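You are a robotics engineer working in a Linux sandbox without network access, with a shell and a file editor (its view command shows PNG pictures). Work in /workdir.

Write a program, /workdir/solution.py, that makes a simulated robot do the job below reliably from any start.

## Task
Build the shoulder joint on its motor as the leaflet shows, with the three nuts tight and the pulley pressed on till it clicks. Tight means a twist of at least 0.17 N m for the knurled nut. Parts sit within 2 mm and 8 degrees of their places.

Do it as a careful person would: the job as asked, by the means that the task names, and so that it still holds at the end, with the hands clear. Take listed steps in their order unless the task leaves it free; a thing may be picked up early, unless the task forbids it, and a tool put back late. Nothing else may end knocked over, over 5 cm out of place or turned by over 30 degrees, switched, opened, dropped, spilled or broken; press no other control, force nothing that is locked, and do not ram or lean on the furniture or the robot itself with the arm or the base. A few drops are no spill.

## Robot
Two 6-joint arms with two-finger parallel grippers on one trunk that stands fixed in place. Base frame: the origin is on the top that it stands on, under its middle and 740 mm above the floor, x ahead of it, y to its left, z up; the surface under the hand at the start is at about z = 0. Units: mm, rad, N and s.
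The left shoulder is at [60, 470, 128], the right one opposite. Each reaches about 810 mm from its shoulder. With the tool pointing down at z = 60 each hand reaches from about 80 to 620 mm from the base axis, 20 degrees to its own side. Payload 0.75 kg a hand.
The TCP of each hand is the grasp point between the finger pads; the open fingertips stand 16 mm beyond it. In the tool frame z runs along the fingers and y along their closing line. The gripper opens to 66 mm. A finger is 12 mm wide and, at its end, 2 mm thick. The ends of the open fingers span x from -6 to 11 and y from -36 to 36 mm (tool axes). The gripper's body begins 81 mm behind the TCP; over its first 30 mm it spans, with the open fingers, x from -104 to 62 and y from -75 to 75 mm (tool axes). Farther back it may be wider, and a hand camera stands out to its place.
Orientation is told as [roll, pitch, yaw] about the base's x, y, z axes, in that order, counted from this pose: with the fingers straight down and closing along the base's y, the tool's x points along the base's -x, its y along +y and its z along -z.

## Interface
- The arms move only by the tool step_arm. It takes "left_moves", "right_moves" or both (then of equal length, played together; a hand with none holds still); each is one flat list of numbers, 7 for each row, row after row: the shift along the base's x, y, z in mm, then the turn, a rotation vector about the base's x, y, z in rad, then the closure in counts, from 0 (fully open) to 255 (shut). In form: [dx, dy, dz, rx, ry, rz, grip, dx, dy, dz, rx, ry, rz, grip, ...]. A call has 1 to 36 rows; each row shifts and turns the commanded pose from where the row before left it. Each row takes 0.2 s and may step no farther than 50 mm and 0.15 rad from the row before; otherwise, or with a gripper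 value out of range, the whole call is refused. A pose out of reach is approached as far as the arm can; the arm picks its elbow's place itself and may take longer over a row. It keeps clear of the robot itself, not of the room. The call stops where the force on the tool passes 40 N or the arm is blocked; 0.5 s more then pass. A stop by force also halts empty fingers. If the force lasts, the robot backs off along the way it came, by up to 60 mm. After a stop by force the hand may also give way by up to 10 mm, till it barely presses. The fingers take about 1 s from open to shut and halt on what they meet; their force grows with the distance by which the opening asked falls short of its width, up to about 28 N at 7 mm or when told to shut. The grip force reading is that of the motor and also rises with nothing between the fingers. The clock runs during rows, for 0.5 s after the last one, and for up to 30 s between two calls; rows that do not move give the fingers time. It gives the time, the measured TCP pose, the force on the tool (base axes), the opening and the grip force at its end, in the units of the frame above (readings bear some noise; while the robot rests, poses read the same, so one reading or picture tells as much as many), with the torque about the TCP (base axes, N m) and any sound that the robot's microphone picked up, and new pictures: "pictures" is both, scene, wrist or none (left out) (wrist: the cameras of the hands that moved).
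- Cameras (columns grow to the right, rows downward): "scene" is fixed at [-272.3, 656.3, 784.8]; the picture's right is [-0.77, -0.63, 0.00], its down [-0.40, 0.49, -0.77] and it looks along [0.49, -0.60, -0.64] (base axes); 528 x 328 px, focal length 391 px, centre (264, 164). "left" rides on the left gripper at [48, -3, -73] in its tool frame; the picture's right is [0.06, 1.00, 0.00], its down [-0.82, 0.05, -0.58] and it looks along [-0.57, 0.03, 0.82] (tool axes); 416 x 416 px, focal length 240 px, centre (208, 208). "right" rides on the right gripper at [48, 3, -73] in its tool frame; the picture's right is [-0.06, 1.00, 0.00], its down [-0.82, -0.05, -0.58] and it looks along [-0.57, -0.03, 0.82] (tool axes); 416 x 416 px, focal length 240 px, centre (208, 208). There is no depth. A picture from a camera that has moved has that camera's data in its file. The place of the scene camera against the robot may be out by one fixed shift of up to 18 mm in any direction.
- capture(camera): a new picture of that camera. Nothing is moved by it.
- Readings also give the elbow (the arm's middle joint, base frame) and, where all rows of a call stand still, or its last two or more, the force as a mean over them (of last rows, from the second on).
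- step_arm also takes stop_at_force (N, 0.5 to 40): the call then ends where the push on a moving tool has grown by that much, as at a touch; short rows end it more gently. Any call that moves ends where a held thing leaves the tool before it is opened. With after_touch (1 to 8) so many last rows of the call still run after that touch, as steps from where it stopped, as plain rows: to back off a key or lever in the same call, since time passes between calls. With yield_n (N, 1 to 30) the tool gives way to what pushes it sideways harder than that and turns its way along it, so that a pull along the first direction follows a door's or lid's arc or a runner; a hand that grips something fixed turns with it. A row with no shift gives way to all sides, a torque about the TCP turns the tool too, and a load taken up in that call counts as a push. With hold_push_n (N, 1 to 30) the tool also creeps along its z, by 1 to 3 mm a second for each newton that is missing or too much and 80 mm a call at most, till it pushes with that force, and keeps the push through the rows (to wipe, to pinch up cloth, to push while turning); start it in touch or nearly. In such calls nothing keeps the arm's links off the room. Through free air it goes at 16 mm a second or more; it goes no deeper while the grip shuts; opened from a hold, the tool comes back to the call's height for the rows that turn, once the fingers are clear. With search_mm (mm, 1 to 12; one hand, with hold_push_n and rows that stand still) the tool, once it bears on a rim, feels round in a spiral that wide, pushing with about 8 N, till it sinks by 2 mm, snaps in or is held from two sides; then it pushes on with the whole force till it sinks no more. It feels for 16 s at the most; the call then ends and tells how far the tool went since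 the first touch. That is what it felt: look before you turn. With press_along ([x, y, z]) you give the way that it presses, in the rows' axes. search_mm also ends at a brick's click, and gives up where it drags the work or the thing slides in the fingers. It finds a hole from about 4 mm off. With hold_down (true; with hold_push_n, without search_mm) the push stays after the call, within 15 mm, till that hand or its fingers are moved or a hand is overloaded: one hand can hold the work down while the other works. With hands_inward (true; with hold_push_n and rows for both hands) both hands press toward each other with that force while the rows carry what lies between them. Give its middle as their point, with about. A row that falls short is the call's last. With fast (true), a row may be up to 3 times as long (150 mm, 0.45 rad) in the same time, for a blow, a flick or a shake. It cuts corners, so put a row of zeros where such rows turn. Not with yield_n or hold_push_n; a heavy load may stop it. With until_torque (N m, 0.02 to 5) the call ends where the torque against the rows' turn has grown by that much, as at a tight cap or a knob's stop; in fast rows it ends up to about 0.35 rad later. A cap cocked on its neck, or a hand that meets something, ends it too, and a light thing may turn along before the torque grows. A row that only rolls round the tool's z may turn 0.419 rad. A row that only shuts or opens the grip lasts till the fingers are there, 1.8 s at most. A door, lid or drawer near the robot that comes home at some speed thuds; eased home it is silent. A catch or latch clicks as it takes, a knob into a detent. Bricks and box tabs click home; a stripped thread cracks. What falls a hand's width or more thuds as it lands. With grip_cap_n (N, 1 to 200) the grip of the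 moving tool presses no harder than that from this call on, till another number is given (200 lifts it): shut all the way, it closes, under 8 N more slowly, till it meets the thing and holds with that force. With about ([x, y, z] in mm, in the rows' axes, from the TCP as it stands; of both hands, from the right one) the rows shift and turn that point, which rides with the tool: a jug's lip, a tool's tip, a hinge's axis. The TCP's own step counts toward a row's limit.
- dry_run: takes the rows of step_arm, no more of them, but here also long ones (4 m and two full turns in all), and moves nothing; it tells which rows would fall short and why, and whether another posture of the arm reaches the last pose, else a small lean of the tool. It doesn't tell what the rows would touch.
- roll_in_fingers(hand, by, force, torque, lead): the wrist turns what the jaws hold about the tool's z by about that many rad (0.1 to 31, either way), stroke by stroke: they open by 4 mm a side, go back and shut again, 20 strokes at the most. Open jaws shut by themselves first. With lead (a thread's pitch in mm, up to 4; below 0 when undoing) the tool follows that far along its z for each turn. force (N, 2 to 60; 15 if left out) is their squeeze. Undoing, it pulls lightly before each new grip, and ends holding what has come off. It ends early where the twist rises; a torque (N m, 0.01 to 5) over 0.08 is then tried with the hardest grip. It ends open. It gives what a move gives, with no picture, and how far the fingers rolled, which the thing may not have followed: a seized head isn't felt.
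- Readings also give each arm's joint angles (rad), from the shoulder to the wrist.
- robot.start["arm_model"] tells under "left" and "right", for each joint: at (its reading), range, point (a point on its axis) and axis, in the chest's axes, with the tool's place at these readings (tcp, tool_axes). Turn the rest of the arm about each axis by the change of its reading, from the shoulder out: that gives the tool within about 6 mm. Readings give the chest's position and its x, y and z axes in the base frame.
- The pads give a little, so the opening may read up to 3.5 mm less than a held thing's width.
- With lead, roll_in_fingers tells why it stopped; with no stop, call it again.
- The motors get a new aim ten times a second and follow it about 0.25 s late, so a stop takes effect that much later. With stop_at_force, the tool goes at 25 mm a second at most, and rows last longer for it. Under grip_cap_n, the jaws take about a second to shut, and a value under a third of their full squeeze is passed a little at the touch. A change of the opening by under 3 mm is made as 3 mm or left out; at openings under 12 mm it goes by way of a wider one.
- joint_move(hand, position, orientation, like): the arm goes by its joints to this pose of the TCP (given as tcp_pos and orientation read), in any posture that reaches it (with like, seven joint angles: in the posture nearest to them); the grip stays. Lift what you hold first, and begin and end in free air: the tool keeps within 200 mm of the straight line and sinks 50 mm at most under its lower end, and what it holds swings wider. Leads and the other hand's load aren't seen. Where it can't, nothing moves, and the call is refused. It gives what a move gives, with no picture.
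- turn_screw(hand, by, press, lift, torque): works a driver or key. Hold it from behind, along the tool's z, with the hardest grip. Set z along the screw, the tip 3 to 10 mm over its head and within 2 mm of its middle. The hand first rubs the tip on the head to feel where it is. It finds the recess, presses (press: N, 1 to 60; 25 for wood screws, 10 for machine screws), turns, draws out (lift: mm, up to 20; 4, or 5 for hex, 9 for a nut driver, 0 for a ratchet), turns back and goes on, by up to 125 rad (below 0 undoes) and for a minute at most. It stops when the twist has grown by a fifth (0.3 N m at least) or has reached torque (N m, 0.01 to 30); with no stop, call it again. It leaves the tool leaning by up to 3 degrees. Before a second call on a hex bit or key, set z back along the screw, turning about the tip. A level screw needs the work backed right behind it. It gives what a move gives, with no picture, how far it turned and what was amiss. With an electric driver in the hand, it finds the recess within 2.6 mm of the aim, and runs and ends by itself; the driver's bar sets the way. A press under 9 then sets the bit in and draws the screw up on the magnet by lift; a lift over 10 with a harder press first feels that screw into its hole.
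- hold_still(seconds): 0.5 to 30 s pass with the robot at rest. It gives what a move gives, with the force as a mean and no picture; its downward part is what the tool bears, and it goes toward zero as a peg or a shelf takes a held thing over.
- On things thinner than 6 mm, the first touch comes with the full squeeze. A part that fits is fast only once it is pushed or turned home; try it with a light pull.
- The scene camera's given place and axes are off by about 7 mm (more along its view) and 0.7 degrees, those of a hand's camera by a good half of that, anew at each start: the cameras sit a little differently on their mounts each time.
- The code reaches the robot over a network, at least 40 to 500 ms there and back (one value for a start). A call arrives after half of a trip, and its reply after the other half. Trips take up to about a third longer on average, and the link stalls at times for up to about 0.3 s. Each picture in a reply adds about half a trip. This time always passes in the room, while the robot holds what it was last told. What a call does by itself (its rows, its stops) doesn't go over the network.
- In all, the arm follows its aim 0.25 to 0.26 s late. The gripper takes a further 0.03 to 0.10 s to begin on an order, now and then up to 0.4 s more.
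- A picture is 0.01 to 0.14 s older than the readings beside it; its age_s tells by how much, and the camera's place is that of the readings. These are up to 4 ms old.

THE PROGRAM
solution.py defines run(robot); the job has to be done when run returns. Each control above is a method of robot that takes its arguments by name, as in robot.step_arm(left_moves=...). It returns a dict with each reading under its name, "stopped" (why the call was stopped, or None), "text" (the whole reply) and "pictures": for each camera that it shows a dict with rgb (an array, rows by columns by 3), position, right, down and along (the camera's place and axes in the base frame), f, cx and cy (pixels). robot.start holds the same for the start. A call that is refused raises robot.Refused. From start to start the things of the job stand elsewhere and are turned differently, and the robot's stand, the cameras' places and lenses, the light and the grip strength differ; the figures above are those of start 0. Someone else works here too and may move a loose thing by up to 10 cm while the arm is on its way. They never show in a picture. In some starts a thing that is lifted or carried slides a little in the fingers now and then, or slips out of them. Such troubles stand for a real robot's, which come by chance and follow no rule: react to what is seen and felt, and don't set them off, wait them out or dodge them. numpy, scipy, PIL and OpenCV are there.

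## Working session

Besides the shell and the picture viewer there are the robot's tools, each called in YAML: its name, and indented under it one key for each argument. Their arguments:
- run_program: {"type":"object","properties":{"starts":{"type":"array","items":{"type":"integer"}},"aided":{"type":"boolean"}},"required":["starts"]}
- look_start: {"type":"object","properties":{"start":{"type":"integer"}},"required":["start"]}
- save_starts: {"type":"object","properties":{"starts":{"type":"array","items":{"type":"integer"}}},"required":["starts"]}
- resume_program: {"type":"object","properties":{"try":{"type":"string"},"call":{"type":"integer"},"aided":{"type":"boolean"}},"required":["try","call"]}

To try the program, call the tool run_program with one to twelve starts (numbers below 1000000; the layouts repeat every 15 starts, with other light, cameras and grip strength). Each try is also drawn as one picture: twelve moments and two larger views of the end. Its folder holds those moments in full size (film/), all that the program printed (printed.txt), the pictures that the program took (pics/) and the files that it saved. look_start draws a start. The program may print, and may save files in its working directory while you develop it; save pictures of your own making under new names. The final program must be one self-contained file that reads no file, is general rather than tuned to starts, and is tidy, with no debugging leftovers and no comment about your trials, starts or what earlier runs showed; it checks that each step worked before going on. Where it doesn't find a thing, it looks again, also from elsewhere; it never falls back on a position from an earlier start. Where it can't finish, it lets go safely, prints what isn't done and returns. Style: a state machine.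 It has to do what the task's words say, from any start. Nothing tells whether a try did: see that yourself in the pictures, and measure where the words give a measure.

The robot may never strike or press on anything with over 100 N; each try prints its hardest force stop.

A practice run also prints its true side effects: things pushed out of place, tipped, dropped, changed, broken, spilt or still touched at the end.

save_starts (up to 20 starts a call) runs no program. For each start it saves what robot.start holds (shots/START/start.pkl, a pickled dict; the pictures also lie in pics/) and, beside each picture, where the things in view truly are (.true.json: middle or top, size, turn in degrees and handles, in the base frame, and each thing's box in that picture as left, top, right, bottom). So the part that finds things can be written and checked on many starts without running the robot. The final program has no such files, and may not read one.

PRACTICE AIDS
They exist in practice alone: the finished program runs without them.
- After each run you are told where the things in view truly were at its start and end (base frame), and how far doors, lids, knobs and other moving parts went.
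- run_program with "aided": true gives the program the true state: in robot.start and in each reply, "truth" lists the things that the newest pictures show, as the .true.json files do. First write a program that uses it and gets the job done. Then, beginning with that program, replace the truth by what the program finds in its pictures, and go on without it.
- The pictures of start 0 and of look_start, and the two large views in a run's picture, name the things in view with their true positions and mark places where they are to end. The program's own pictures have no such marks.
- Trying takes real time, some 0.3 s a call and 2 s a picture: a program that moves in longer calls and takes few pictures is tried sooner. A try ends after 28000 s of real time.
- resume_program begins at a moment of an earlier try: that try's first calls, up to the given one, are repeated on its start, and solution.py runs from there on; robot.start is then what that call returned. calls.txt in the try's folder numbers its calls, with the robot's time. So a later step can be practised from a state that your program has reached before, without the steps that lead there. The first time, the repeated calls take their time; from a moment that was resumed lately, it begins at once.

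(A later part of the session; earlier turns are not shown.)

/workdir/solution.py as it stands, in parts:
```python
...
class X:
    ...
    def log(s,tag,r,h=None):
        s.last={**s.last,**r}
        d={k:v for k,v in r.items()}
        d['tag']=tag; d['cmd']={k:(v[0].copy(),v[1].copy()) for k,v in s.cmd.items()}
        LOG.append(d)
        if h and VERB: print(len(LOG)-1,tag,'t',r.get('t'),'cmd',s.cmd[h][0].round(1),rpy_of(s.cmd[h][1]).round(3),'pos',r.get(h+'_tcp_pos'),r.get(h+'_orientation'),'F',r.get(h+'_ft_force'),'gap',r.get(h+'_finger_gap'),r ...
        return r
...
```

```bash
mkdir -p /workdir/dev/src; cd /workdir/dev/src
cat > 10_geom.py <<'E'
"""Builds the cycloidal shoulder joint on its motor, guided by the two wrist cameras."""
import cv2
import numpy as np
from scipy.spatial.transform import Rotation

PI = np.pi
norm = np.linalg.norm


class Trouble(Exception):
    """A step did not have the effect it should have."""


# ---------------------------------------------------------------- geometry (mm, rad; poses are 4 x 4)

DOWN = np.diag([-1., 1., -1.])


def rot(v):
    return cv2.Rodrigues(np.array(v, float))[0]


def rotvec(R):
    return Rotation.from_matrix(R).as_rotvec()


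def frame(at=(0, 0, 0), R=None):
    T = np.eye(4)
    T[:3, 3] = at
    if R is not None:
        T[:3, :3] = R
    return T


def inv(T):
    return frame(-T[:3, :3].T @ T[:3, 3], T[:3, :3].T)


def app(T, P):
    return np.asarray(P, float) @ T[:3, :3].T + T[:3, 3]


def bump(x):
    return frame(x[:3], rot(x[3:]))


def diff(T):
    return np.r_[T[:3, 3], rotvec(T[:3, :3])]


def upright(at, yaw=0.):
    return frame(at, rot([0, 0, yaw]))


def hanging(at, heading, pitch=0.):
    """Pose of a tool with its fingers down and its camera looking along the heading."""
    return frame(at, rot([0, 0, heading]) @ rot([0, pitch, 0]) @ DOWN)


def raised(T, dz):
    return frame((0, 0, dz)) @ T


def yaw_of(T):
    return np.arctan2(-T[0, 1], T[1, 1])


def tilt_of(T):
    return np.arccos(min(1., abs(T[2, 2])))


def bearing(v):
    return np.arctan2(v[1], v[0])


def polar(r, angle, z=0.):
    return np.array([r * np.cos(angle), r * np.sin(angle), z])


def wrap(angle, period=2 * PI):
    return (angle + period / 2) % period - period / 2


def gap_xy(a, b):
    return norm(a[:2, 3] - b[:2, 3])


def least_squares(residual, x, rounds=6):
    for _ in range(rounds):
        r = residual(x)
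        A = np.array([residual(x + 1e-5 * e) - r for e in np.eye(len(x))]).T / 1e-5
        x = x - np.linalg.lstsq(A, r, rcond=None)[0]
    return x
E
cat > 20_vision.py <<'E'


# ---------------------------------------------------------------- fitting models to the edges in a picture

class Shape:
    """Edges of a thing in its own frame, and upright cylinders that hide what lies behind them."""

    def __init__(self):
        self.points = np.zeros((0, 3))
        self.along = np.zeros((0, 3))
        self.solids = []
        self.sides = []

    def curve(self, points, along):
        self.points = np.vstack([self.points, points])
        self.along = np.vstack([self.along, along / norm(along, axis=1)[:, None]])
        return self

    def ring(self, r, z, x=0., y=0., start=0., end=2 * PI):
        n = max(3, int((end - start) * round(r + .01) / .8))
        a = start + (np.arange(n) + .5) / n * (end - start)
        return self.curve(np.c_[x + r * np.cos(a), y + r * np.sin(a), z + 0 * a], np.c_[-np.sin(a), np.cos(a), 0 * a])

    def line(self, a, b, n):
        a, b = np.array(a, float), np.array(b, float)
        return self.curve(a + np.linspace(.1, .9, n)[:, None] * (b - a), np.tile(b - a, (n, 1)))

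    def solid(self, r, z0, z1, x=0., y=0.):
        self.solids.append((x, y, r, z0, z1))
        return self

    def post(self, r, z0, z1, x=0., y=0.):
        self.sides.append((x, y, r, z0, z1))
        return self.solid(r, z0, z1, x, y)

    def add(self, other, T, edges=True):
        def moved(cylinders):
            return [(*app(T, (x, y, 0))[:2], r, z0 + T[2, 3], z1 + T[2, 3]) for x, y, r, z0, z1 in cylinders]
        self.solids += moved(other.solids)
        if edges:
            self.sides += moved(other.sides)
            self.curve(app(T, other.points), other.along @ T[:3, :3].T)
        return self

    def hides(self, points, eye, grow=0.):
        if not self.solids:
            return np.zeros(len(points), bool)
        x, y, r, z0, z1 = np.array(self.solids).T
        d = eye - points
        ta = (z0 + .05 - grow - points[:, 2:]) / (d[:, 2:] + 1e-9)
        tb = (z1 - .05 + grow - points[:, 2:]) / (d[:, 2:] + 1e-9)
        lo, hi = np.maximum(np.minimum(ta, tb), 0), np.minimum(np.maximum(ta, tb), 1)
        ox, oy = points[:, :1] - x, points[:, 1:2] - y
        t = np.clip(-(ox * d[:, :1] + oy * d[:, 1:2]) / ((d[:, :2] ** 2).sum(1)[:, None] + 1e-9), lo, hi)
        return ((lo < hi) & (np.hypot(ox + t * d[:, :1], oy + t * d[:, 1:2]) < r - .05 + grow)).any(1)

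    def all_edges(self, eye):
        points, along = [self.points], [self.along]
        for x, y, r, z0, z1 in self.sides:
            d = np.hypot(eye[0] - x, eye[1] - y)
            if d > 1.3 * r:
                z = np.linspace(z0 + .5, z1 - .5, int(round(z1 - z0) * d / norm(eye) / .8) + 1)
                for side in (-1, 1):
                    a = np.arctan2(eye[1] - y, eye[0] - x) + side * np.arccos(r / d)
                    points.append(np.c_[x + r * np.cos(a) + 0 * z, y + r * np.sin(a) + 0 * z, z])
                    along.append(np.tile([0., 0., -side], (len(z), 1)))
        return np.vstack(points), np.vstack(along)


class Fit:
    """A pose found in a picture: how well the edges agree (0 to 1) and how firmly they fix it."""

    def __init__(self, pose, score=0., count=0, firmness=None):
        self.pose, self.score, self.count, self.firmness = pose, score, count, firmness


class Picture:
    def __init__(self, shot, pose):
        self.pose = pose
        self.f = shot['f']
        self.centre = np.array([shot['cx'], shot['cy']]) - .5
        self.image = cv2.GaussianBlur(np.asarray(shot['rgb']).astype(np.float32), (0, 0), .5)
        grey = self.image.mean(2)
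        self.noise = max(.35, 1.5 * np.median(abs(np.diff(grey, axis=1))))
        self.hidden = np.zeros(grey.shape, np.uint8)
        self.in_front = []

    def project(self, points):
        q = app(inv(self.pose), points)
        return q[..., :2] / np.maximum(q[..., 2:], 1) * self.f + self.centre

    def sample(self, uv):
        uv = uv.astype(np.float32)
        return cv2.remap(self.image, uv[..., 0], uv[..., 1], cv2.INTER_LINEAR, borderMode=cv2.BORDER_REPLICATE)

    def hide(self, points):
        hull = cv2.convexHull(np.round(self.project(points)).astype(np.int32))
        cv2.fillConvexPoly(self.hidden, hull, 1)
        cv2.polylines(self.hidden, [hull], True, 1, 6)

    def shows(self, points):
        uv = self.project(points)
        size = np.array(self.hidden.shape[::-1])
        ij = np.clip(np.round(uv), 0, size - 1).astype(int)
        ok = (uv > 3).all(1) & (uv < size - 4).all(1) & (self.hidden[ij[:, 1], ij[:, 0]] == 0)
        for shape, T in self.in_front:
            ok &= ~shape.hides(app(inv(T), points), app(inv(T), self.pose[:3, 3]), 1.)
        return ok

    def outline(self, shape, T):
        """The visible edge points of a shape, their pixels and their normals in the picture."""
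        eye = app(inv(T), self.pose[:3, 3])
        points, along = shape.all_edges(eye)
        ok = self.shows(app(T, points))
        ok[ok] = ~shape.hides(points[ok], eye)
        points, along = points[ok], along[ok]
        uv = self.project(app(T, points))
        t = self.project(app(T, points + .01 * along)) - uv
        t /= norm(t, axis=1)[:, None] + 1e-12
        return points, uv, np.c_[t[:, 1], -t[:, 0]]

    def nearest_edges(self, uv, normal, reach):
        """How far along each normal the likeliest edge lies, and how clear it is."""
        k = int(np.ceil(4.4 * reach)) + 3
        s = np.arange(-k, k + 1) * .5
        across = uv[:, None] + s[:, None] * normal[:, None]
        side = (normal[:, ::-1] * [-1, 1])[:, None]
        profile = (self.sample(across - side) + self.sample(across) + self.sample(across + side)) / 3
        slope = norm(profile[:, 2:] - profile[:, :-2], axis=2) / 1.73
        a, b, c = slope[:, :-2], slope[:, 1:-1], slope[:, 2:]
        peak = (b >= a) & (b > c)
        offset = np.where(peak, s[2:-2] + .25 * (a - c) / np.minimum(a - 2 * b + c, -1e-6), 0)
        clear = peak * b ** 2 / (b ** 2 + (5 * self.noise) ** 2)
        best = (clear * b ** .3 * np.exp(-.5 * (offset / reach) ** 2)).argmax(1)
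        return offset[np.arange(len(uv)), best], clear[np.arange(len(uv)), best]

    def leverage(self, T, points, normal):
        """Pixels that each edge point moves along its normal for a small change of the pose."""
        seen = inv(self.pose) @ T
        q = app(seen, points)
        g = self.f * np.c_[normal / q[:, 2:], -(normal * q[:, :2]).sum(1) / q[:, 2] ** 2] @ seen[:3, :3]
        return np.c_[g, np.cross(points, g)]

    def fit(self, shape, T, spread, prior=None, reaches=(3, 2, 1.5, 1, 1, .8)):
        """Refines pose T; spread tells how far each of its six parts may stray from the prior."""
        prior = T if prior is None else prior
        hold = np.diag(np.asarray(spread, float) ** -2)
        for reach in reaches:
            points, uv, normal = self.outline(shape, T)
            if len(points) < 12:
                return Fit(T)
            offset, clear = self.nearest_edges(uv, normal, reach)
            A = self.leverage(T, points, normal)
            strayed, x = diff(inv(prior) @ T), np.zeros(6)
            for _ in range(4):
                weight = clear / (1 + ((offset - A @ x) / (.5 * reach)) ** 2) ** 2
                firmness = A.T @ (A * weight[:, None])
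                x = np.linalg.solve(firmness + hold, A.T @ (weight * offset) - hold @ strayed)
            T = T @ bump(x)
        return Fit(T, float((clear * np.exp(-((offset - A @ x) / .85) ** 2)).mean()), len(points), firmness)

    def slide(self, shape, T, reach):
        """Shifts pose T across the picture, by up to reach pixels, to where its outline matches best."""
        points, uv, normal = self.outline(shape, T)
        if len(points) < 12:
            return T
        soft = cv2.GaussianBlur(self.image, (0, 0), .7)
        gx, gy = cv2.Sobel(soft, -1, 1, 0) / 8, cv2.Sobel(soft, -1, 0, 1) / 8
        votes = np.zeros((2 * reach + 1,) * 2, np.float32)
        sector = np.round(np.arctan2(normal[:, 1], normal[:, 0]) / (PI / 8)).astype(int) % 8
        for k in set(sector):
            c, s = float(np.cos(k * PI / 8)), float(np.sin(k * PI / 8))
            edge = np.maximum(norm(gx * c + gy * s, axis=2) - norm(gy * c - gx * s, axis=2), 0)
            edge = (edge / (edge + 4 * self.noise) * (self.hidden == 0)).astype(np.float32)
            edge = np.pad(cv2.GaussianBlur(edge, (0, 0), 1), reach)
            for u, v in np.round(uv[sector == k]).astype(int):
                votes += edge[v:v + 2 * reach + 1, u:u + 2 * reach + 1]
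        v, u = np.unravel_index(votes.argmax(), votes.shape)
        depth = app(inv(self.pose) @ T, points)[:, 2].mean()
        return frame(self.pose[:3, :2] @ [u - reach, v - reach] * depth / self.f) @ T


class Plan:
    """A picture redrawn as seen from straight above, true to scale at one height."""

    def __init__(self, picture, z, middle, half, cell=1.):
        self.z, self.cell = z, cell
        self.corner = np.array(middle[:2]) - half
        steps = np.arange(0, 2 * half, cell)
        x, y = np.meshgrid(self.corner[0] + steps, self.corner[1] + steps)
        points = np.dstack([x, y, z + 0 * x])
        self.image = picture.sample(picture.project(points))
        self.valid = picture.shows(points.reshape(-1, 3)).reshape(x.shape).astype(np.float32)
        gx, gy = cv2.Sobel(self.image, -1, 1, 0) / 8, cv2.Sobel(self.image, -1, 0, 1) / 8
        cos2, sin2 = (gx * gx - gy * gy).sum(2), (2 * gx * gy).sum(2)
        damp = self.valid / (np.hypot(cos2, sin2) + 3 * (2 * picture.noise) ** 2)
        self.cos2, self.sin2 = cos2 * damp, sin2 * damp

    def kernel(self, inner, outer):
        steps = np.arange(-int(outer / self.cell) - 1, int(outer / self.cell) + 2) * self.cell
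        x, y = np.meshgrid(steps, steps)
        r = np.hypot(x, y)
        k = np.clip(np.minimum(r - inner, outer - r) / self.cell + .5, 0, 1)
        return k / k.sum(), np.arctan2(y, x)

    def roundness(self, r):
        """For each cell, how much of a circle of radius r round it is an edge."""
        k, angle = self.kernel(r - self.cell, r + self.cell)
        return cv2.filter2D(self.cos2, -1, k * np.cos(2 * angle)) + cv2.filter2D(self.sin2, -1, k * np.sin(2 * angle))

    def colour(self, inner, outer):
        return cv2.filter2D(self.image, -1, self.kernel(inner, outer)[0])

    def peaks(self, score, least, apart):
        size = 2 * int(apart / self.cell) + 1
        rows, cols = np.nonzero((score >= cv2.dilate(score, np.ones((size, size)))) & (score > least))
        found = [(float(score[i, j]), np.r_[self.corner + np.array([j, i]) * self.cell, self.z]) for i, j in zip(rows, cols)]
        return sorted(found, key=lambda item: -item[0])
E
cat > 30_models.py <<'E'


# ---------------------------------------------------------------- the things

PLATE = 43.6
PINS = [polar(35, k * PI / 3) for k in range(6)]
STUDS = [polar(58, k * 2 * PI / 3) for k in range(3)]


def motor_shape():
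    """Origin in the middle of the plate's top; the triangle and the shaft's flat face -y."""
    shape = Shape().ring(67.52, -.29)
    mark = [(0, -46.3, .37), (-5.85, -61.9, .37), (5.85, -61.9, .37)]
    for k in range(3):
        shape.line(mark[k], mark[k - 1], 16)
    for x, y, _ in PINS:
        shape.post(2.9, 0, 20.8, x, y).ring(2.9, 0, x, y).ring(1.75, 21.92, x, y)
    for x, y, _ in STUDS:
        shape.post(2.9, 0, 40.4, x, y).ring(2.9, 0, x, y).ring(2., 41.35, x, y)
    return shape.solid(4.5, 0, 26)


def finger_corners(gap, side, height):
    """The cross-section of a finger, so high above its tip, in the tool frame."""
    inner, outer = side * (gap / 2 + .1 * height), side * (gap / 2 + 1.55 + .457 * height)
    far, near, z = -1.08 - .36 * height, 8.88 + .192 * height, 16 - height
    return np.array([[far, inner, z], [near, inner, z], [near, outer, z], [far, outer, z]])


def finger_shape(gap):
    shape = Shape()
    for side in (-1, 1):
        tip = finger_corners(gap, side, 0)
        shape.line(tip[0], tip[1], 20)
        shape.line(tip[0], finger_corners(gap, side, 42)[0], 50)
        shape.line(tip[2], finger_corners(gap, side, 27)[2], 40)
    return shape
E
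cat > 40_arm.py <<'E'


# ---------------------------------------------------------------- an arm

JOINTS = [0, 1, 3, 4, 5, 6]
REACH = 603.


class Arm:
    """Moves one tool to true poses: corrects the joints' zero errors and leads their friction."""

    def __init__(self, robot, hand):
        self.robot, self.hand = robot, hand
        start = robot.start
        model, chest = start['arm_model'][hand], np.round(start['chest position'])
        self.q0 = np.array(model['at'])[JOINTS]
        self.pivots = np.array(model['point'])[JOINTS] + chest
        self.axes = np.array([a / norm(a) for a in np.array(model['axis'])[JOINTS]])
        self.tool0 = frame(model['tcp'] + chest, Rotation.from_matrix(np.transpose(model['tool_axes'])).as_matrix())
        self.shoulder = self.pivots[1]
        self.wrist = app(inv(self.tool0), self.pivots[4])
        self.zero = np.zeros(6)
        self.trim = np.zeros((2, 6))
        self.way = np.ones(6, int)
        self.counts = 0
        self.take(start)
        shot = start['pictures'][hand]
        axes = Rotation.from_matrix(np.transpose([shot['right'], shot['down'], shot['along']])).as_matrix()
        self.mount = self.given_mount = inv(self.reading) @ frame(shot['position'], axes)
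        self.aim, self.goal = self.reading, self.q

    def chain(self, q):
        """The tool's pose at these joint angles, and its Jacobian."""
        T, pivots, axes = np.eye(4), [], []
        for pivot, axis, angle in zip(self.pivots, self.axes, q - self.q0):
            pivots.append(app(T, pivot))
            axes.append(T[:3, :3] @ axis)
            R = rot(axis * angle)
            T = T @ frame(pivot - R @ pivot, R)
        T = T @ self.tool0
        return T, np.vstack([np.cross(axes, T[:3, 3] - pivots).T, np.transpose(axes)])

    def solve(self, T, q):
        for _ in range(40):
            now, jacobian = self.chain(q)
            step = np.linalg.solve(jacobian, np.r_[T[:3, 3] - now[:3, 3], rotvec(T[:3, :3] @ now[:3, :3].T)])
            q = q + step * min(1, .25 / (abs(step).max() + 1e-12))
            if abs(step).max() < 1e-4:
                return q
        raise Trouble('a pose is out of reach')

    def take(self, reply):
        def value(name):
            return np.array(reply[f'{self.hand}_{name}'], float)
        self.reply = reply
        self.reading = frame(value('tcp_pos'), Rotation.from_euler('xyz', value('orientation')).as_matrix() @ DOWN)
        self.q = self.solve(self.reading, value('joint angles')[JOINTS])
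        self.gap = float(value('finger_gap'))

    @property
    def pose(self):
        return self.chain(self.q + self.zero)[0]

    def spare(self, T):
        """How much farther than to pose T the arm could stretch."""
        return REACH - norm(app(T, self.wrist) - self.shoulder)

    def heading(self, at):
        return bearing(np.asarray(at)[:2] - self.shoulder[:2])

    def lead(self, q, way):
        """How far the command has to be ahead of each joint for it to move the given way (0 back, 1 on)."""
        reach = norm((app(self.chain(q)[0], self.wrist) - self.shoulder)[:2])
        sag = np.array([0, 6.7 - .057 * reach, -9, 0, 0, 0])
        friction = np.array([4.5, .7 + .026 * reach, 9.5, 3, 3, 5])
        return (sag + (2 * way - 1) * friction) / 1000 + self.trim[way, range(6)]

    def between(self, A, B, ease):
        """Poses from A to B, swinging round the shoulder and slowing down towards the end."""
        def split(T):
            v, heading = T[:3, 3] - self.shoulder, self.heading(T[:3, 3])
            lean = rotvec(rot([0, 0, -yaw_of(T)]) @ T[:3, :3] @ DOWN)
            return np.r_[heading, norm(v[:2]), v[2], wrap(yaw_of(T) - heading), lean]
        a, b = split(A), split(B)
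        d = b - a
        length = max(norm([d[0] * max(a[1], b[1]), d[1], d[2]]), 280 * norm(np.r_[d[0] + d[3], d[4:]]), 280 * abs(d[3]), 1e-6)
        marks, step = [0.], 1.5 if ease else 20.
        while marks[-1] + 1.3 * step < length:
            marks.append(marks[-1] + step)
            step = min(2.2 * step, 30., max(8., .7 * (length - marks[-1])))
        for mark in marks[::-1]:
            c = b - d * mark / length
            yield frame(self.shoulder + polar(c[1], c[0], c[2]), rot([0, 0, c[0] + c[3]]) @ rot(c[4:]) @ DOWN)

    def send(self, aims, look=False, **options):
        rows = []
        for aim in aims:
            shift, turn = aim[:3, 3] - self.aim[:3, 3], rotvec(aim[:3, :3] @ self.aim[:3, :3].T)
            n = int(max(norm(shift) / 49, norm(turn) / .145)) + 1
            rows += [[*(shift / n), *(turn / n), self.counts]] * n
            self.aim = aim
        while rows:
            batch, rows = rows[:36], rows[36:]
            if look and not rows:
                options['pictures'] = 'wrist'
            self.take(self.robot.step_arm(**{self.hand + '_moves': np.ravel(batch).tolist()}, **options))
            if self.reply['stopped'] or 'out of reach' in self.reply['text']:
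                self.aim, self.goal = self.reading, self.q
                raise Trouble(f"the {self.hand} arm stopped short ({self.reply['stopped'] or 'out of reach'})")

    def move(self, *poses, look=False, free=True):
        """Goes through the poses; in free air it learns the friction from where it ends."""
        q, last, aims = self.q, self.pose, []
        pushed = np.zeros(6, bool)
        for k, pose in enumerate(poses):
            for T in self.between(last, pose, k == len(poses) - 1):
                new = self.solve(T, q + self.zero) - self.zero
                moving = abs(new - q) > 4e-4
                self.way = np.where(moving, new > q, self.way).astype(int)
                pushed |= moving
                aims.append(self.chain(new + self.lead(new, self.way))[0])
                q = np.where(moving, new, q)
            last = pose
        self.goal = new
        self.send(aims + aims[-1:], look)
        if free:
            self.trim[self.way, range(6)] += pushed * .8 * np.clip(self.goal - self.q, -.004, .004)

    def miss(self, pose, point=(0, 0, 16)):
        return app(pose, point) - app(self.pose, point)

    def settle(self, pose, within=.3):
        for _ in range(5):
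            if norm(self.miss(pose)) < within and norm(diff(inv(pose) @ self.pose)[3:]) < .02 * within:
                break
            self.move(pose)

    def grip(self, gap, **options):
        self.counts = float(np.clip((66.5 - gap) / .26, 0, 255))
        self.send([self.aim], **options)

    def picture(self, masked=True):
        if self.hand not in self.reply.get('pictures', {}):
            self.send([self.aim], look=True)
        tool = self.pose
        picture = Picture(self.reply['pictures'][self.hand], tool @ self.mount)
        for side in (-1, 1) * masked:
            picture.hide(app(tool, np.vstack([finger_corners(self.gap, side, h) for h in (0, 74)])))
        return picture

    def viewpoint(self, at, distance, roll=0., pitch=0., row=-35.):
        """The tool pose whose camera has this point so far away, so many pixels below its middle."""
        T = hanging((0, 0, 0), self.heading(at) + roll, pitch)
        ray = np.array([0, row / 240, 1])
        return frame(at - app(T @ self.mount, ray / norm(ray) * distance)) @ T
E
cat > 50_calib.py <<'E'


# ---------------------------------------------------------------- calibration on the fingers and the motor

def find_mount(arm):
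    """Finds where the camera sits from the outline of the fingers at several openings."""
    poses, weights = [], []
    for gap in (16, 40, 66):
        arm.grip(gap)
        arm.send([arm.aim], look=True)
        picture, shape = arm.picture(masked=False), finger_shape(arm.gap)
        fits = []
        for depth in (-5, 0, 5):
            T = picture.slide(shape, frame(picture.pose[:3, 2] * depth) @ arm.pose, 30)
            fits.append(picture.fit(shape, T, (6, 6, 6, .004, .004, .004), arm.pose, (6, 4, 3, 2, 1.5, 1, 1)))
        fit = max(fits, key=lambda f: f.score)
        if fit.score > .4:
            poses.append(inv(fit.pose) @ picture.pose)
            weights.append(fit.firmness)
    return list(zip(poses, weights))


def find_motor(picture, near, rough):
    """Looks for the motor's rim round a point, then fits its pins, studs and triangle."""
    plan = Plan(picture, PLATE, near, 260 if rough else 190, 2.)
    score = np.max([plan.roundness(r) for r in (62, 64.7, 67.5, 70.3, 73)], 0)
    shape, best = motor_shape(), Fit(None)
    spread = (20, 20, 20, .08, .08, 1)
    for _, at in plan.peaks(score, .2, 30)[:2]:
        fits = [picture.fit(shape, upright(at, yaw), spread, reaches=(5, 4, 3, 2, 1.5, 1)) for yaw in np.arange(15) * 2 * PI / 45]
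        T = max(fits, key=lambda f: f.score).pose
        fits = [picture.fit(shape, T @ upright((0, 0, 0), k * PI / 3), spread) for k in range(6)]
        best = max(fits + [best], key=lambda f: f.score)
    return best


def root(firmness, floor):
    """Square root of an information matrix, trusted no further than floor."""
    spread = np.linalg.inv(firmness + 1e-9 * np.eye(6)) + np.diag(np.square(floor))
    return np.linalg.inv(np.linalg.cholesky(spread))


def adjust(arm, mounts, views):
    """Solves for the joints' zero errors, the camera's mount and the motor's pose."""
    mounts = [(T, root(firmness, [.15] * 3 + [.004] * 3)) for T, firmness in mounts]
    views = [(q, seen, root(firmness, [.2] * 3 + [.001] * 3)) for q, seen, firmness in views]
    first = arm.chain(views[0][0])[0] @ arm.mount @ views[0][1]
    spread = np.r_[.015, .015, .015, .05, .05, .05, 5, 5, 5, .008, .008, .008]

    def residual(x):
        mount, motor = arm.given_mount @ bump(x[6:12]), upright((x[12], x[13], PLATE), x[14])
        parts = [x[:12] / spread] + [w @ diff(T @ inv(mount)) for T, w in mounts]
        parts += [w @ diff(inv(arm.chain(q + x[:6])[0] @ mount @ seen) @ motor) for q, seen, w in views]
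        return np.concatenate(parts)
    x = least_squares(residual, np.r_[np.zeros(12), first[:2, 3], yaw_of(first)])
    arm.zero, arm.mount = x[:6], arm.given_mount @ bump(x[6:12])
    errors = norm(residual(x)[12 + 6 * len(mounts):].reshape(-1, 6), axis=1)
    return upright((x[12], x[13], PLATE), x[14]), errors
E
cd ..; cat > devhooks.py <<'E'


# ---- development only
import pickle as _pickle, time as _time
LOG = []; NOTES = []
class Proxy:
    def __init__(s, r): s._r = r; s.start = r.start; s.Refused = r.Refused; s.n = 0; s.truth = {}; s._see(r.start)
    def _see(s, rep):
        if rep.get('truth') is not None: s.lasttruth = rep['truth']
    def __getattr__(s, name):
        f = getattr(s._r, name)
        def g(**k):
            rep = f(**k); s.n += 1; s._see(rep)
            LOG.append(dict(n=s.n, name=name, args=k, reply={a: b for a, b in rep.items() if a != 'pictures'}, pics=list(rep.get('pictures') or [])))
            return rep
        return g
def note(tag, **k): NOTES.append(dict(tag=tag, n=len(LOG), **k))
def dump(): _pickle.dump(dict(log=LOG, notes=NOTES), open('log.pkl', 'wb'))
_move = Arm.move
def _lmove(s, *p, **k):
    q0 = s.q; _move(s, *p, **k)
    note('move', hand=s.hand, q0=q0, q=s.q, goal=s.goal, way=s.way.copy(), cmd=s.solve(s.aim, s.q), free=k.get('free', True), miss=s.miss(p[-1]), trim=s.trim.copy())
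Arm.move = _lmove
_picture = Arm.picture
def _lpicture(s, *a, **k):
    p = _picture(s, *a, **k); p.n = len(LOG); p.hand = s.hand
    note('pic', hand=s.hand, q=s.q, gap=s.gap, pose=p.pose, zero=s.zero, mount=s.mount, f=p.f); return p
Arm.picture = _lpicture
np.set_printoptions(precision=2, suppress=True, linewidth=200)
E
cat > e5.py <<'E'

def calibrate(arm):
    side = np.sign(arm.shoulder[1])
    T = hanging((230, side * 250, 230), -side * .9)
    arm.take(arm.robot.joint_move(hand=arm.hand, position=T[:3, 3].tolist(), orientation=[0., 0., float(yaw_of(T))]))
    arm.aim = T
    mounts = find_mount(arm)
    arm.mount = mounts[-1][0]
    near = np.array([190, 0, PLATE])
    arm.move(arm.viewpoint(near, 260, row=-70), look=True)
    t0=_time.time()
    p = arm.picture(); fit = find_motor(p, near, True)
    print(arm.hand, 'mounts', len(mounts), 'motor', fit.score, fit.pose[:3, 3], np.degrees(yaw_of(fit.pose)),_time.time()-t0)
    views = [(arm.q, inv(p.pose) @ fit.pose, fit.firmness)]
    motor, err = adjust(arm, mounts, views)
    for dist, roll, pitch in ((190, 0, 0), (180, 1.2, 0), (170, 0, -.3), (180, -1.2, 0), (175, 0, .15)):
        T = arm.viewpoint(motor[:3, 3], dist, roll, pitch, -55)
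        arm.move(T, look=True); p = arm.picture(); shape = motor_shape()
        fit = p.fit(shape, p.slide(shape, motor, 25), (8, 8, 8, .03, .03, .05), motor)
        print('  view', T[:3, 3], round(arm.spare(T)), round(fit.score, 2), diff(inv(motor) @ fit.pose) * [1, 1, 1, 57, 57, 57])
        if fit.score > .45: views.append((arm.q, inv(p.pose) @ fit.pose, fit.firmness)); motor, err = adjust(arm, mounts, views)
    print('zero', arm.zero * 1000, 'mount', diff(inv(arm.given_mount) @ arm.mount) * [1, 1, 1, 57, 57, 57], 'err', err, motor[:3, 3], np.degrees(yaw_of(motor)))
    note('calib', hand=arm.hand, mounts=mounts, views=views, zero=arm.zero, mount=arm.mount, motor=motor)
    return motor

def run(robot):
    robot = Proxy(robot)
    try:
        for hand, names in (('left', ['orange cam', 'blue cam', 'knurled nut', 'nylon washer', 'brass roller', 'spacer sleeve']), ('right', ['three-armed cover', 'pulley', 'blue lobed disc', 'orange lobed disc', 'output hub'])):
            arm = Arm(robot, hand); motor = calibrate(arm); side = np.sign(arm.shoulder[1]); known = []
            for at in ((270, 90), (60, 170), (290, 280), (110, 290)):
                at = np.array([at[0], side * at[1], 0.])
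                arm.move(arm.viewpoint(at, 310, 0, .12, -110), look=True); arm.picture(); note('survey', hand=hand); known += robot.lasttruth
            for name in names:
                c = [t for t in known if name in t['name']]
                if not c: print('no', name, {t['name'] for t in known}); continue
                t = c[-1]; at = np.array([*t['centre'][:2], t['foot_top_z'][1]])
                for k, (dist, roll, pitch) in enumerate(((135, 0, 0), (120, 1., 0), (120, -1., 0), (118, 0, .45), (125, 0, 0))):
                    if 'cover' in name or 'hub' in name: dist += 15
                    T = arm.viewpoint(at, dist, roll, pitch, -50)
                    if norm(at[:2]) < 170 and pitch: continue
                    T = raised(T, max(0, (70 if norm(T[:2, 3] - motor[:2, 3]) > 120 else 110) - T[2, 3]) if t['centre'][1] * side < 330 and hand == 'left' else 0)
                    if k == 0: arm.move(raised(arm.pose, max(0, 170 - arm.pose[2, 3])), raised(T, 170 - T[2, 3]), T, look=True)
                    else: arm.move(T, look=True)
                    arm.picture(); note('close', hand=hand, name=name, truth=robot.lasttruth, at=at)
                arm.settle(raised(T, -3))
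            arm.move(raised(arm.pose, 200 - arm.pose[2, 3]), hanging((280, side * 380, 230), -side * .4))
    finally:
        dump()
E
cat > build.sh <<'E'
#!/bin/bash
cd /workdir/dev; cat src/*.py > lib.py
if [ -z "$1" ]; then cp lib.py ../solution.py; else cat lib.py devhooks.py "$@" > ../solution.py; fi
python3 -c "import ast;ast.parse(open('/workdir/solution.py').read())"
E
chmod +x build.sh; ./build.sh e5.py
cat > t1.py <<'E'
from lib import *
import pickle,time
class Rb: start=pickle.load(open('../shots/8/start.pkl','rb'))
L=pickle.load(open('../runs/005_start8/log.pkl','rb'))
np.set_printoptions(precision=2,suppress=True)
for h in('left','right'):
    a=Arm(Rb,h)
    for r in [r for r in L if r['tag']=='mot' and h in r['pictures']][:3]:
        a.take(r);p=a.picture();t=time.time();f=find_motor(p,(190,0,0),True);print(f.score,f.pose[:3,3],np.degrees(yaw_of(f.pose)),time.time()-t,p.pose[2,3])
    print([np.round(T[:3,3]) for T in a.between(a.pose,hanging((250,250*np.sign(a.shoulder[1]),200),0),True)])
E
python3 t1.py
```

```text
0.7825631777374419 [185.5   45.18  44.15] -76.86223760019548 1.0043540000915527 274.69798922240847
0.7679751123201611 [182.53  45.26  44.17] -77.33770101641298 1.033505916595459 192.9359497978775
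0.8474515245703961 [180.95  44.76  44.11] -77.35753155974027 1.0509052276611328 187.51261094677426
[array([178.,  56., 115.]), array([180.,  58., 116.]), array([186.,  66., 120.]), array([191.,  74., 123.]), array([197.,  82., 127.]), array([202.,  90., 131.]), array([207.,  99., 134.]), array([211., 107., 138.]), array([216., 116., 142.]), array([220., 124., 145.]), array([223., 133., 149.]), array([227., 141., 153.]), array([230., 150., 156.]), array([233., 158., 160.]), array([236., 167., 164.]), array([239., 175., 167.]), array([241., 184., 171.]), array([243., 192., 175.]), array([245., 201., 178.]), array([246., 209., 182.]), array([247., 217., 186.]), array([248., 226., 189.]), array([249., 234., 193.]), array([250., 242., 197.]), array([250., 247., 199.]), array([250., 249., 199.]), array([250., 250., 200.]), array([250., 250., 200.])]
0.8410387586361906 [186.04  34.26  39.5 ] -78.23605759935641 0.7587027549743652 273.58668607908123
0.7749798916165899 [185.41  36.85  40.  ] -78.20372461301936 1.0410311222076416 190.99429503041785
0.6756883282478453 [176.89  39.24  40.1 ] -78.14944375935583 1.0200767517089844 186.5463571363772
[array([186.,  39., 116.]), array([198.,  20., 122.]), array([211.,  -5., 129.]), array([223., -30., 136.]), array([233., -56., 143.]), array([241., -81., 151.]), array([ 247., -106.,  158.]), array([ 252., -131.,  165.]), array([ 254., -156.,  172.]), array([ 256., -181.,  179.]), array([ 255., -205.,  186.]), array([ 253., -229.,  193.]), array([ 252., -241.,  197.]), array([ 251., -246.,  199.]), array([ 250., -249.,  200.]), array([ 250., -250.,  200.])]
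```

run_program:
  starts: [0,8,4]
  aided: true

```text
start 0: the program ran to its end; ended at 307 s after 116 calls; force stops 0; side effects: none; picture: runs/007_start0/film.png
truly, at the start (base frame, mm): shoulder motor middle [174.0, -16.0, 43.0], turned -85.0 degrees; brass roller middle [-9.0, 258.0, 19.0], turned -76.0 degrees; brass roller middle [4.0, 210.0, 19.0], turned -76.0 degrees; brass roller middle [16.0, 162.0, 19.0], turned -76.0 degrees; brass roller middle [29.0, 113.0, 19.0], turned -76.0 degrees; brass roller middle [40.0, 271.0, 19.0], turned -76.0 degrees; brass roller middle [52.0, 222.0, 19.0], turned -76.0 degrees; spacer sleeve middle [65.0, 174.0, 23.0], turned -76.0 degrees; spacer sleeve middle [77.0, 126.0, 23.0], turned -76.0 degrees; spacer sleeve middle [88.0, 283.0, 23.0], turned -76.0 degrees; nylon washer middle [126.0, 138.0, 17.0], turned -76.0 degrees; orange cam middle [286.0, 122.0, 5.0], turned -99.0 degrees; orange lobed disc middle [89.0, -174.0, 5.0], turned -96.0 degrees; blue cam middle [188.0, 218.0, 5.0], turned -83.0 degrees; blue lobed disc middle [174.0, -147.0, 5.0], turned -102.0 degrees; output hub middle [-11.0, -253.0, 27.0], turned -86.0 degrees
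truly, at the end (base frame, mm): shoulder motor middle [174.0, -16.0, 43.0], turned -85.0 degrees; brass roller middle [-9.0, 258.0, 19.0], turned -76.0 degrees; brass roller middle [4.0, 210.0, 19.0], turned -76.0 degrees; brass roller middle [16.0, 162.0, 19.0], turned -76.0 degrees; brass roller middle [29.0, 113.0, 19.0], turned -76.0 degrees; brass roller middle [40.0, 271.0, 19.0], turned -76.0 degrees; brass roller middle [52.0, 222.0, 19.0], turned -76.0 degrees; spacer sleeve middle [65.0, 174.0, 23.0], turned -76.0 degrees; spacer sleeve middle [77.0, 126.0, 23.0], turned -76.0 degrees; spacer sleeve middle [88.0, 283.0, 23.0], turned -76.0 degrees; nylon washer middle [126.0, 138.0, 17.0], turned -76.0 degrees; orange cam middle [286.0, 122.0, 5.0], turned -99.0 degrees; orange lobed disc middle [89.0, -174.0, 5.0], turned -96.0 degrees; blue cam middle [188.0, 218.0, 5.0], turned -83.0 degrees; blue lobed disc middle [161.0, -242.0, 5.0], turned -97.0 degrees; output hub middle [-11.0, -253.0, 27.0], turned -86.0 degrees
left mounts 3 motor 0.7059300086376898 [176.28  -0.33  41.11] -82.67404040170949 0.8023903369903564
  view [174.78   6.16 143.94] 79 0.7 [ 0.04  0.38  0.58 -0.13  0.16 -0.34]
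  view [166.39 -16.58 134.69] 64 0.75 [-0.22 -1.45 -0.17 -0.31  0.19 -0.09]
  view [172.15  20.97 117.56] 161 0.64 [ 0.31  0.74  0.06 -0.23  0.1  -0.14]
  view [197.49  -1.87 134.66] 70 0.81 [ 0.24  0.14  0.35 -0.24  0.01 -0.05]
  view [181.7  -12.7  131.51] 38 0.76 [ 0.2  -0.02  0.05  0.1   0.05 -0.03]
zero [ -0.    -0.09  -1.25 -14.7  -42.56 -25.39] mount [ 2.35 -1.19 -2.99 -0.17 -0.17 -0.11] err [3.23 1.66 1.95 1.78 1.83 0.92] [184.85 -15.27  43.6 ] -84.52330925458031
no knurled nut {'orange cam', 'nylon washer', 'output hub', 'spacer sleeve', 'blue lobed disc', 'shoulder motor', 'brass roller', 'orange lobed disc', 'blue cam'}
right mounts 3 motor 0.8564434636677764 [164.44  -5.23  48.42] -84.81429293867944 0.8280870914459229
  view [167.76 -44.42 144.7 ] 113 0.81 [-0.68 -1.11 -0.4  -0.01 -0.07  0.17]
  view [188.79 -34.08 135.43] 103 0.87 [ 0.08 -0.34  0.16 -0.32  0.01  0.07]
  view [162.89 -58.73 117.72] 196 0.73 [-0.33 -0.92 -0.13 -0.05  0.07  0.17]
  view [152.57 -21.1  135.5 ] 100 0.72 [-0.6  -0.38 -0.06 -0.12  0.09  0.04]
  view [170.01 -24.83 132.63] 74 0.83 [-0.13  0.23  0.07  0.03  0.06 -0.04]
zero [ -0.     4.88   4.16 -32.96  27.93   2.81] mount [ 0.89  0.57 -1.72  0.13 -0.41  0.17] err [4.05 1.98 2.55 2.28 1.89 1.14] [172.74 -19.97  43.6 ] -85.09640909542082
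no three-armed cover {'orange cam', 'nylon washer', 'output hub', 'spacer sleeve', 'blue lobed disc', 'shoulder motor', 'brass roller', 'orange lobed disc', 'blue cam'}
no pulley {'orange cam', 'nylon washer', 'output hub', 'spacer sleeve', 'blue lobed disc', 'shoulder motor', 'brass roller', 'orange lobed disc', 'blue cam'}

start 8: the program crashed; ended at 179 s after 59 calls; force stops 0; side effects: none; picture: runs/007_start8/film.png
truly, at the start (base frame, mm): shoulder motor middle [179.0, 50.0, 43.0], turned -77.0 degrees; brass roller middle [-11.0, 329.0, 19.0], turned -84.0 degrees; brass roller middle [-6.0, 280.0, 19.0], turned -84.0 degrees; brass roller middle [-1.0, 230.0, 19.0], turned -84.0 degrees; brass roller middle [4.0, 180.0, 19.0], turned -84.0 degrees; brass roller middle [39.0, 334.0, 19.0], turned -84.0 degrees; brass roller middle [44.0, 285.0, 19.0], turned -84.0 degrees; spacer sleeve middle [49.0, 235.0, 23.0], turned -84.0 degrees; spacer sleeve middle [54.0, 185.0, 23.0], turned -84.0 degrees; spacer sleeve middle [89.0, 339.0, 23.0], turned -84.0 degrees; nylon washer middle [103.0, 190.0, 17.0], turned -84.0 degrees; orange cam middle [229.0, 187.0, 5.0], turned -106.0 degrees; orange lobed disc middle [36.0, -116.0, 5.0], turned -87.0 degrees; blue cam middle [295.0, 253.0, 5.0], turned -83.0 degrees; blue lobed disc middle [95.0, -254.0, 5.0], turned -91.0 degrees; output hub middle [166.0, -343.0, 27.0], turned -71.0 degrees
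truly, at the end (base frame, mm): shoulder motor middle [179.0, 50.0, 43.0], turned -77.0 degrees; brass roller middle [-11.0, 329.0, 19.0], turned -84.0 degrees; brass roller middle [-6.0, 280.0, 19.0], turned -84.0 degrees; brass roller middle [-1.0, 230.0, 19.0], turned -84.0 degrees; brass roller middle [4.0, 180.0, 19.0], turned -84.0 degrees; brass roller middle [39.0, 334.0, 19.0], turned -84.0 degrees; brass roller middle [44.0, 285.0, 19.0], turned -84.0 degrees; spacer sleeve middle [49.0, 235.0, 23.0], turned -84.0 degrees; spacer sleeve middle [54.0, 185.0, 23.0], turned -84.0 degrees; spacer sleeve middle [89.0, 339.0, 23.0], turned -84.0 degrees; nylon washer middle [103.0, 190.0, 17.0], turned -84.0 degrees; orange cam middle [229.0, 187.0, 5.0], turned -106.0 degrees; orange lobed disc middle [36.0, -116.0, 5.0], turned -87.0 degrees; blue cam middle [295.0, 253.0, 5.0], turned -83.0 degrees; blue lobed disc middle [95.0, -254.0, 5.0], turned -91.0 degrees; output hub middle [166.0, -343.0, 27.0], turned -71.0 degrees
left mounts 3 motor 0.866490363828498 [184.09  45.2   42.48] -76.54062259796764 0.9061572551727295
  view [165.82  69.22 147.57] 134 0.7 [ 0.03  0.73  0.46  0.07 -0.11  0.02]
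  view [153.32  51.57 138.32] 126 0.78 [ 0.45  0.07  0.09  0.34  0.15 -0.05]
  view [161.11  86.16 121.1 ] 218 0.58 [-0.32  0.7  -0.28 -0.11 -0.12  0.14]
  view [186.18  58.58 138.39] 124 0.84 [-0.05  0.73  0.3  -0.07  0.16 -0.05]
  view [171.31  50.64 135.22] 96 0.8 [-0.2  -0.24 -0.08  0.02  0.13  0.08]
zero [ -0.    -1.94   1.58  31.5   15.4  -19.79] mount [-1.6  -1.61  0.14  0.07  0.26 -0.01] err [1.52 1.4  2.76 1.94 2.58 1.75] [171.76  48.26  43.6 ] -77.86654546627595
no knurled nut {'shoulder motor', 'brass roller', 'blue lobed disc', 'spacer sleeve', 'nylon washer', 'blue cam', 'orange lobed disc', 'orange cam', 'output hub'}
Traceback (most recent call last):
  File "solution.py", line 634, in run
    else: arm.move(T, look=True)
          ~~~~~~~~^^^^^^^^^^^^^^
  File "solution.py", line 582, in _lmove
    q0 = s.q; _move(s, *p, **k)
              ~~~~~^^^^^^^^^^^^
  File "solution.py", line 473, in move
    self.send(aims + aims[-1:], look)
    ~~~~~~~~~^^^^^^^^^^^^^^^^^^^^^^^^
  File "solution.py", line 457, in send
    raise Trouble(f"the {self.hand} arm stopped short ({self.reply['stopped'] or 'out of reach'})")
<run_path>.Trouble: the left arm stopped short (out of reach)

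start 4: the program crashed; ended at 152 s after 59 calls; force stops 0; side effects: none; picture: runs/007_start4/film.png
truly, at the start (base frame, mm): shoulder motor middle [143.0, 10.0, 43.0], turned -85.0 degrees; brass roller middle [18.0, 288.0, 19.0], turned -68.0 degrees; brass roller middle [37.0, 242.0, 19.0], turned -68.0 degrees; brass roller middle [56.0, 195.0, 19.0], turned -68.0 degrees; brass roller middle [75.0, 149.0, 19.0], turned -68.0 degrees; brass roller middle [65.0, 307.0, 19.0], turned -68.0 degrees; brass roller middle [84.0, 261.0, 19.0], turned -68.0 degrees; spacer sleeve middle [103.0, 214.0, 23.0], turned -68.0 degrees; spacer sleeve middle [122.0, 168.0, 23.0], turned -68.0 degrees; spacer sleeve middle [111.0, 326.0, 23.0], turned -68.0 degrees; nylon washer middle [168.0, 187.0, 17.0], turned -68.0 degrees; orange cam middle [230.0, 125.0, 5.0], turned -123.0 degrees; orange lobed disc middle [7.0, -92.0, 5.0], turned -96.0 degrees; blue cam middle [237.0, 208.0, 5.0], turned -88.0 degrees; blue lobed disc middle [50.0, -260.0, 5.0], turned -90.0 degrees; output hub middle [108.0, -333.0, 27.0], turned -81.0 degrees
truly, at the end (base frame, mm): shoulder motor middle [143.0, 10.0, 43.0], turned -85.0 degrees; brass roller middle [18.0, 288.0, 19.0], turned -68.0 degrees; brass roller middle [37.0, 242.0, 19.0], turned -68.0 degrees; brass roller middle [56.0, 195.0, 19.0], turned -68.0 degrees; brass roller middle [75.0, 149.0, 19.0], turned -68.0 degrees; brass roller middle [65.0, 307.0, 19.0], turned -68.0 degrees; brass roller middle [84.0, 261.0, 19.0], turned -68.0 degrees; spacer sleeve middle [103.0, 214.0, 23.0], turned -68.0 degrees; spacer sleeve middle [122.0, 168.0, 23.0], turned -68.0 degrees; spacer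 sleeve middle [111.0, 326.0, 23.0], turned -68.0 degrees; nylon washer middle [168.0, 187.0, 17.0], turned -68.0 degrees; orange cam middle [231.0, 32.0, 5.0], turned -111.0 degrees; orange lobed disc middle [7.0, -92.0, 5.0], turned -96.0 degrees; blue cam middle [237.0, 208.0, 5.0], turned -88.0 degrees; blue lobed disc middle [50.0, -260.0, 5.0], turned -90.0 degrees; output hub middle [108.0, -333.0, 27.0], turned -81.0 degrees
left mounts 3 motor 0.7169080668002232 [148.85  15.32  39.23] -81.63524399370243 0.7895359992980957
  view [141.07  26.21 152.57] 99 0.55 [-3.05  0.8  -0.76  0.14 -0.2   0.15]
  view [126.41  10.92 143.31] 92 0.61 [ 0.24 -0.65 -0.8   0.18 -0.09  0.07]
  view [136.36  49.91 125.64] 190 0.52 [-1.34  1.12  0.59  0.43 -0.1   0.38]
  view [161.57  18.35 143.36] 92 0.75 [ 0.23  0.71 -0.14  0.38  0.39 -0.07]
  view [144.92  11.8  140.19] 65 0.63 [-0.02 -0.29 -0.11  0.17  0.02 -0.03]
zero [ -0.    -2.38 -10.15  13.7   -6.81 -61.18] mount [-2.17 -4.72  4.09 -0.26 -0.15 -0.15] err [3.66 1.42 4.01 5.02 2.72 1.55] [144.53   9.23  43.6 ] -85.17288847850324
no knurled nut {'blue lobed disc', 'output hub', 'brass roller', 'shoulder motor', 'spacer sleeve', 'nylon washer', 'blue cam', 'orange lobed disc', 'orange cam'}
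Traceback (most recent call last):
  File "solution.py", line 634, in run
    else: arm.move(T, look=True)
          ~~~~~~~~^^^^^^^^^^^^^^
  File "solution.py", line 582, in _lmove
    q0 = s.q; _move(s, *p, **k)
              ~~~~~^^^^^^^^^^^^
  File "solution.py", line 473, in move
    self.send(aims + aims[-1:], look)
    ~~~~~~~~~^^^^^^^^^^^^^^^^^^^^^^^^
  File "solution.py", line 457, in send
    raise Trouble(f"the {self.hand} arm stopped short ({self.reply['stopped'] or 'out of reach'})")
<run_path>.Trouble: the left arm stopped short (out of reach)
```

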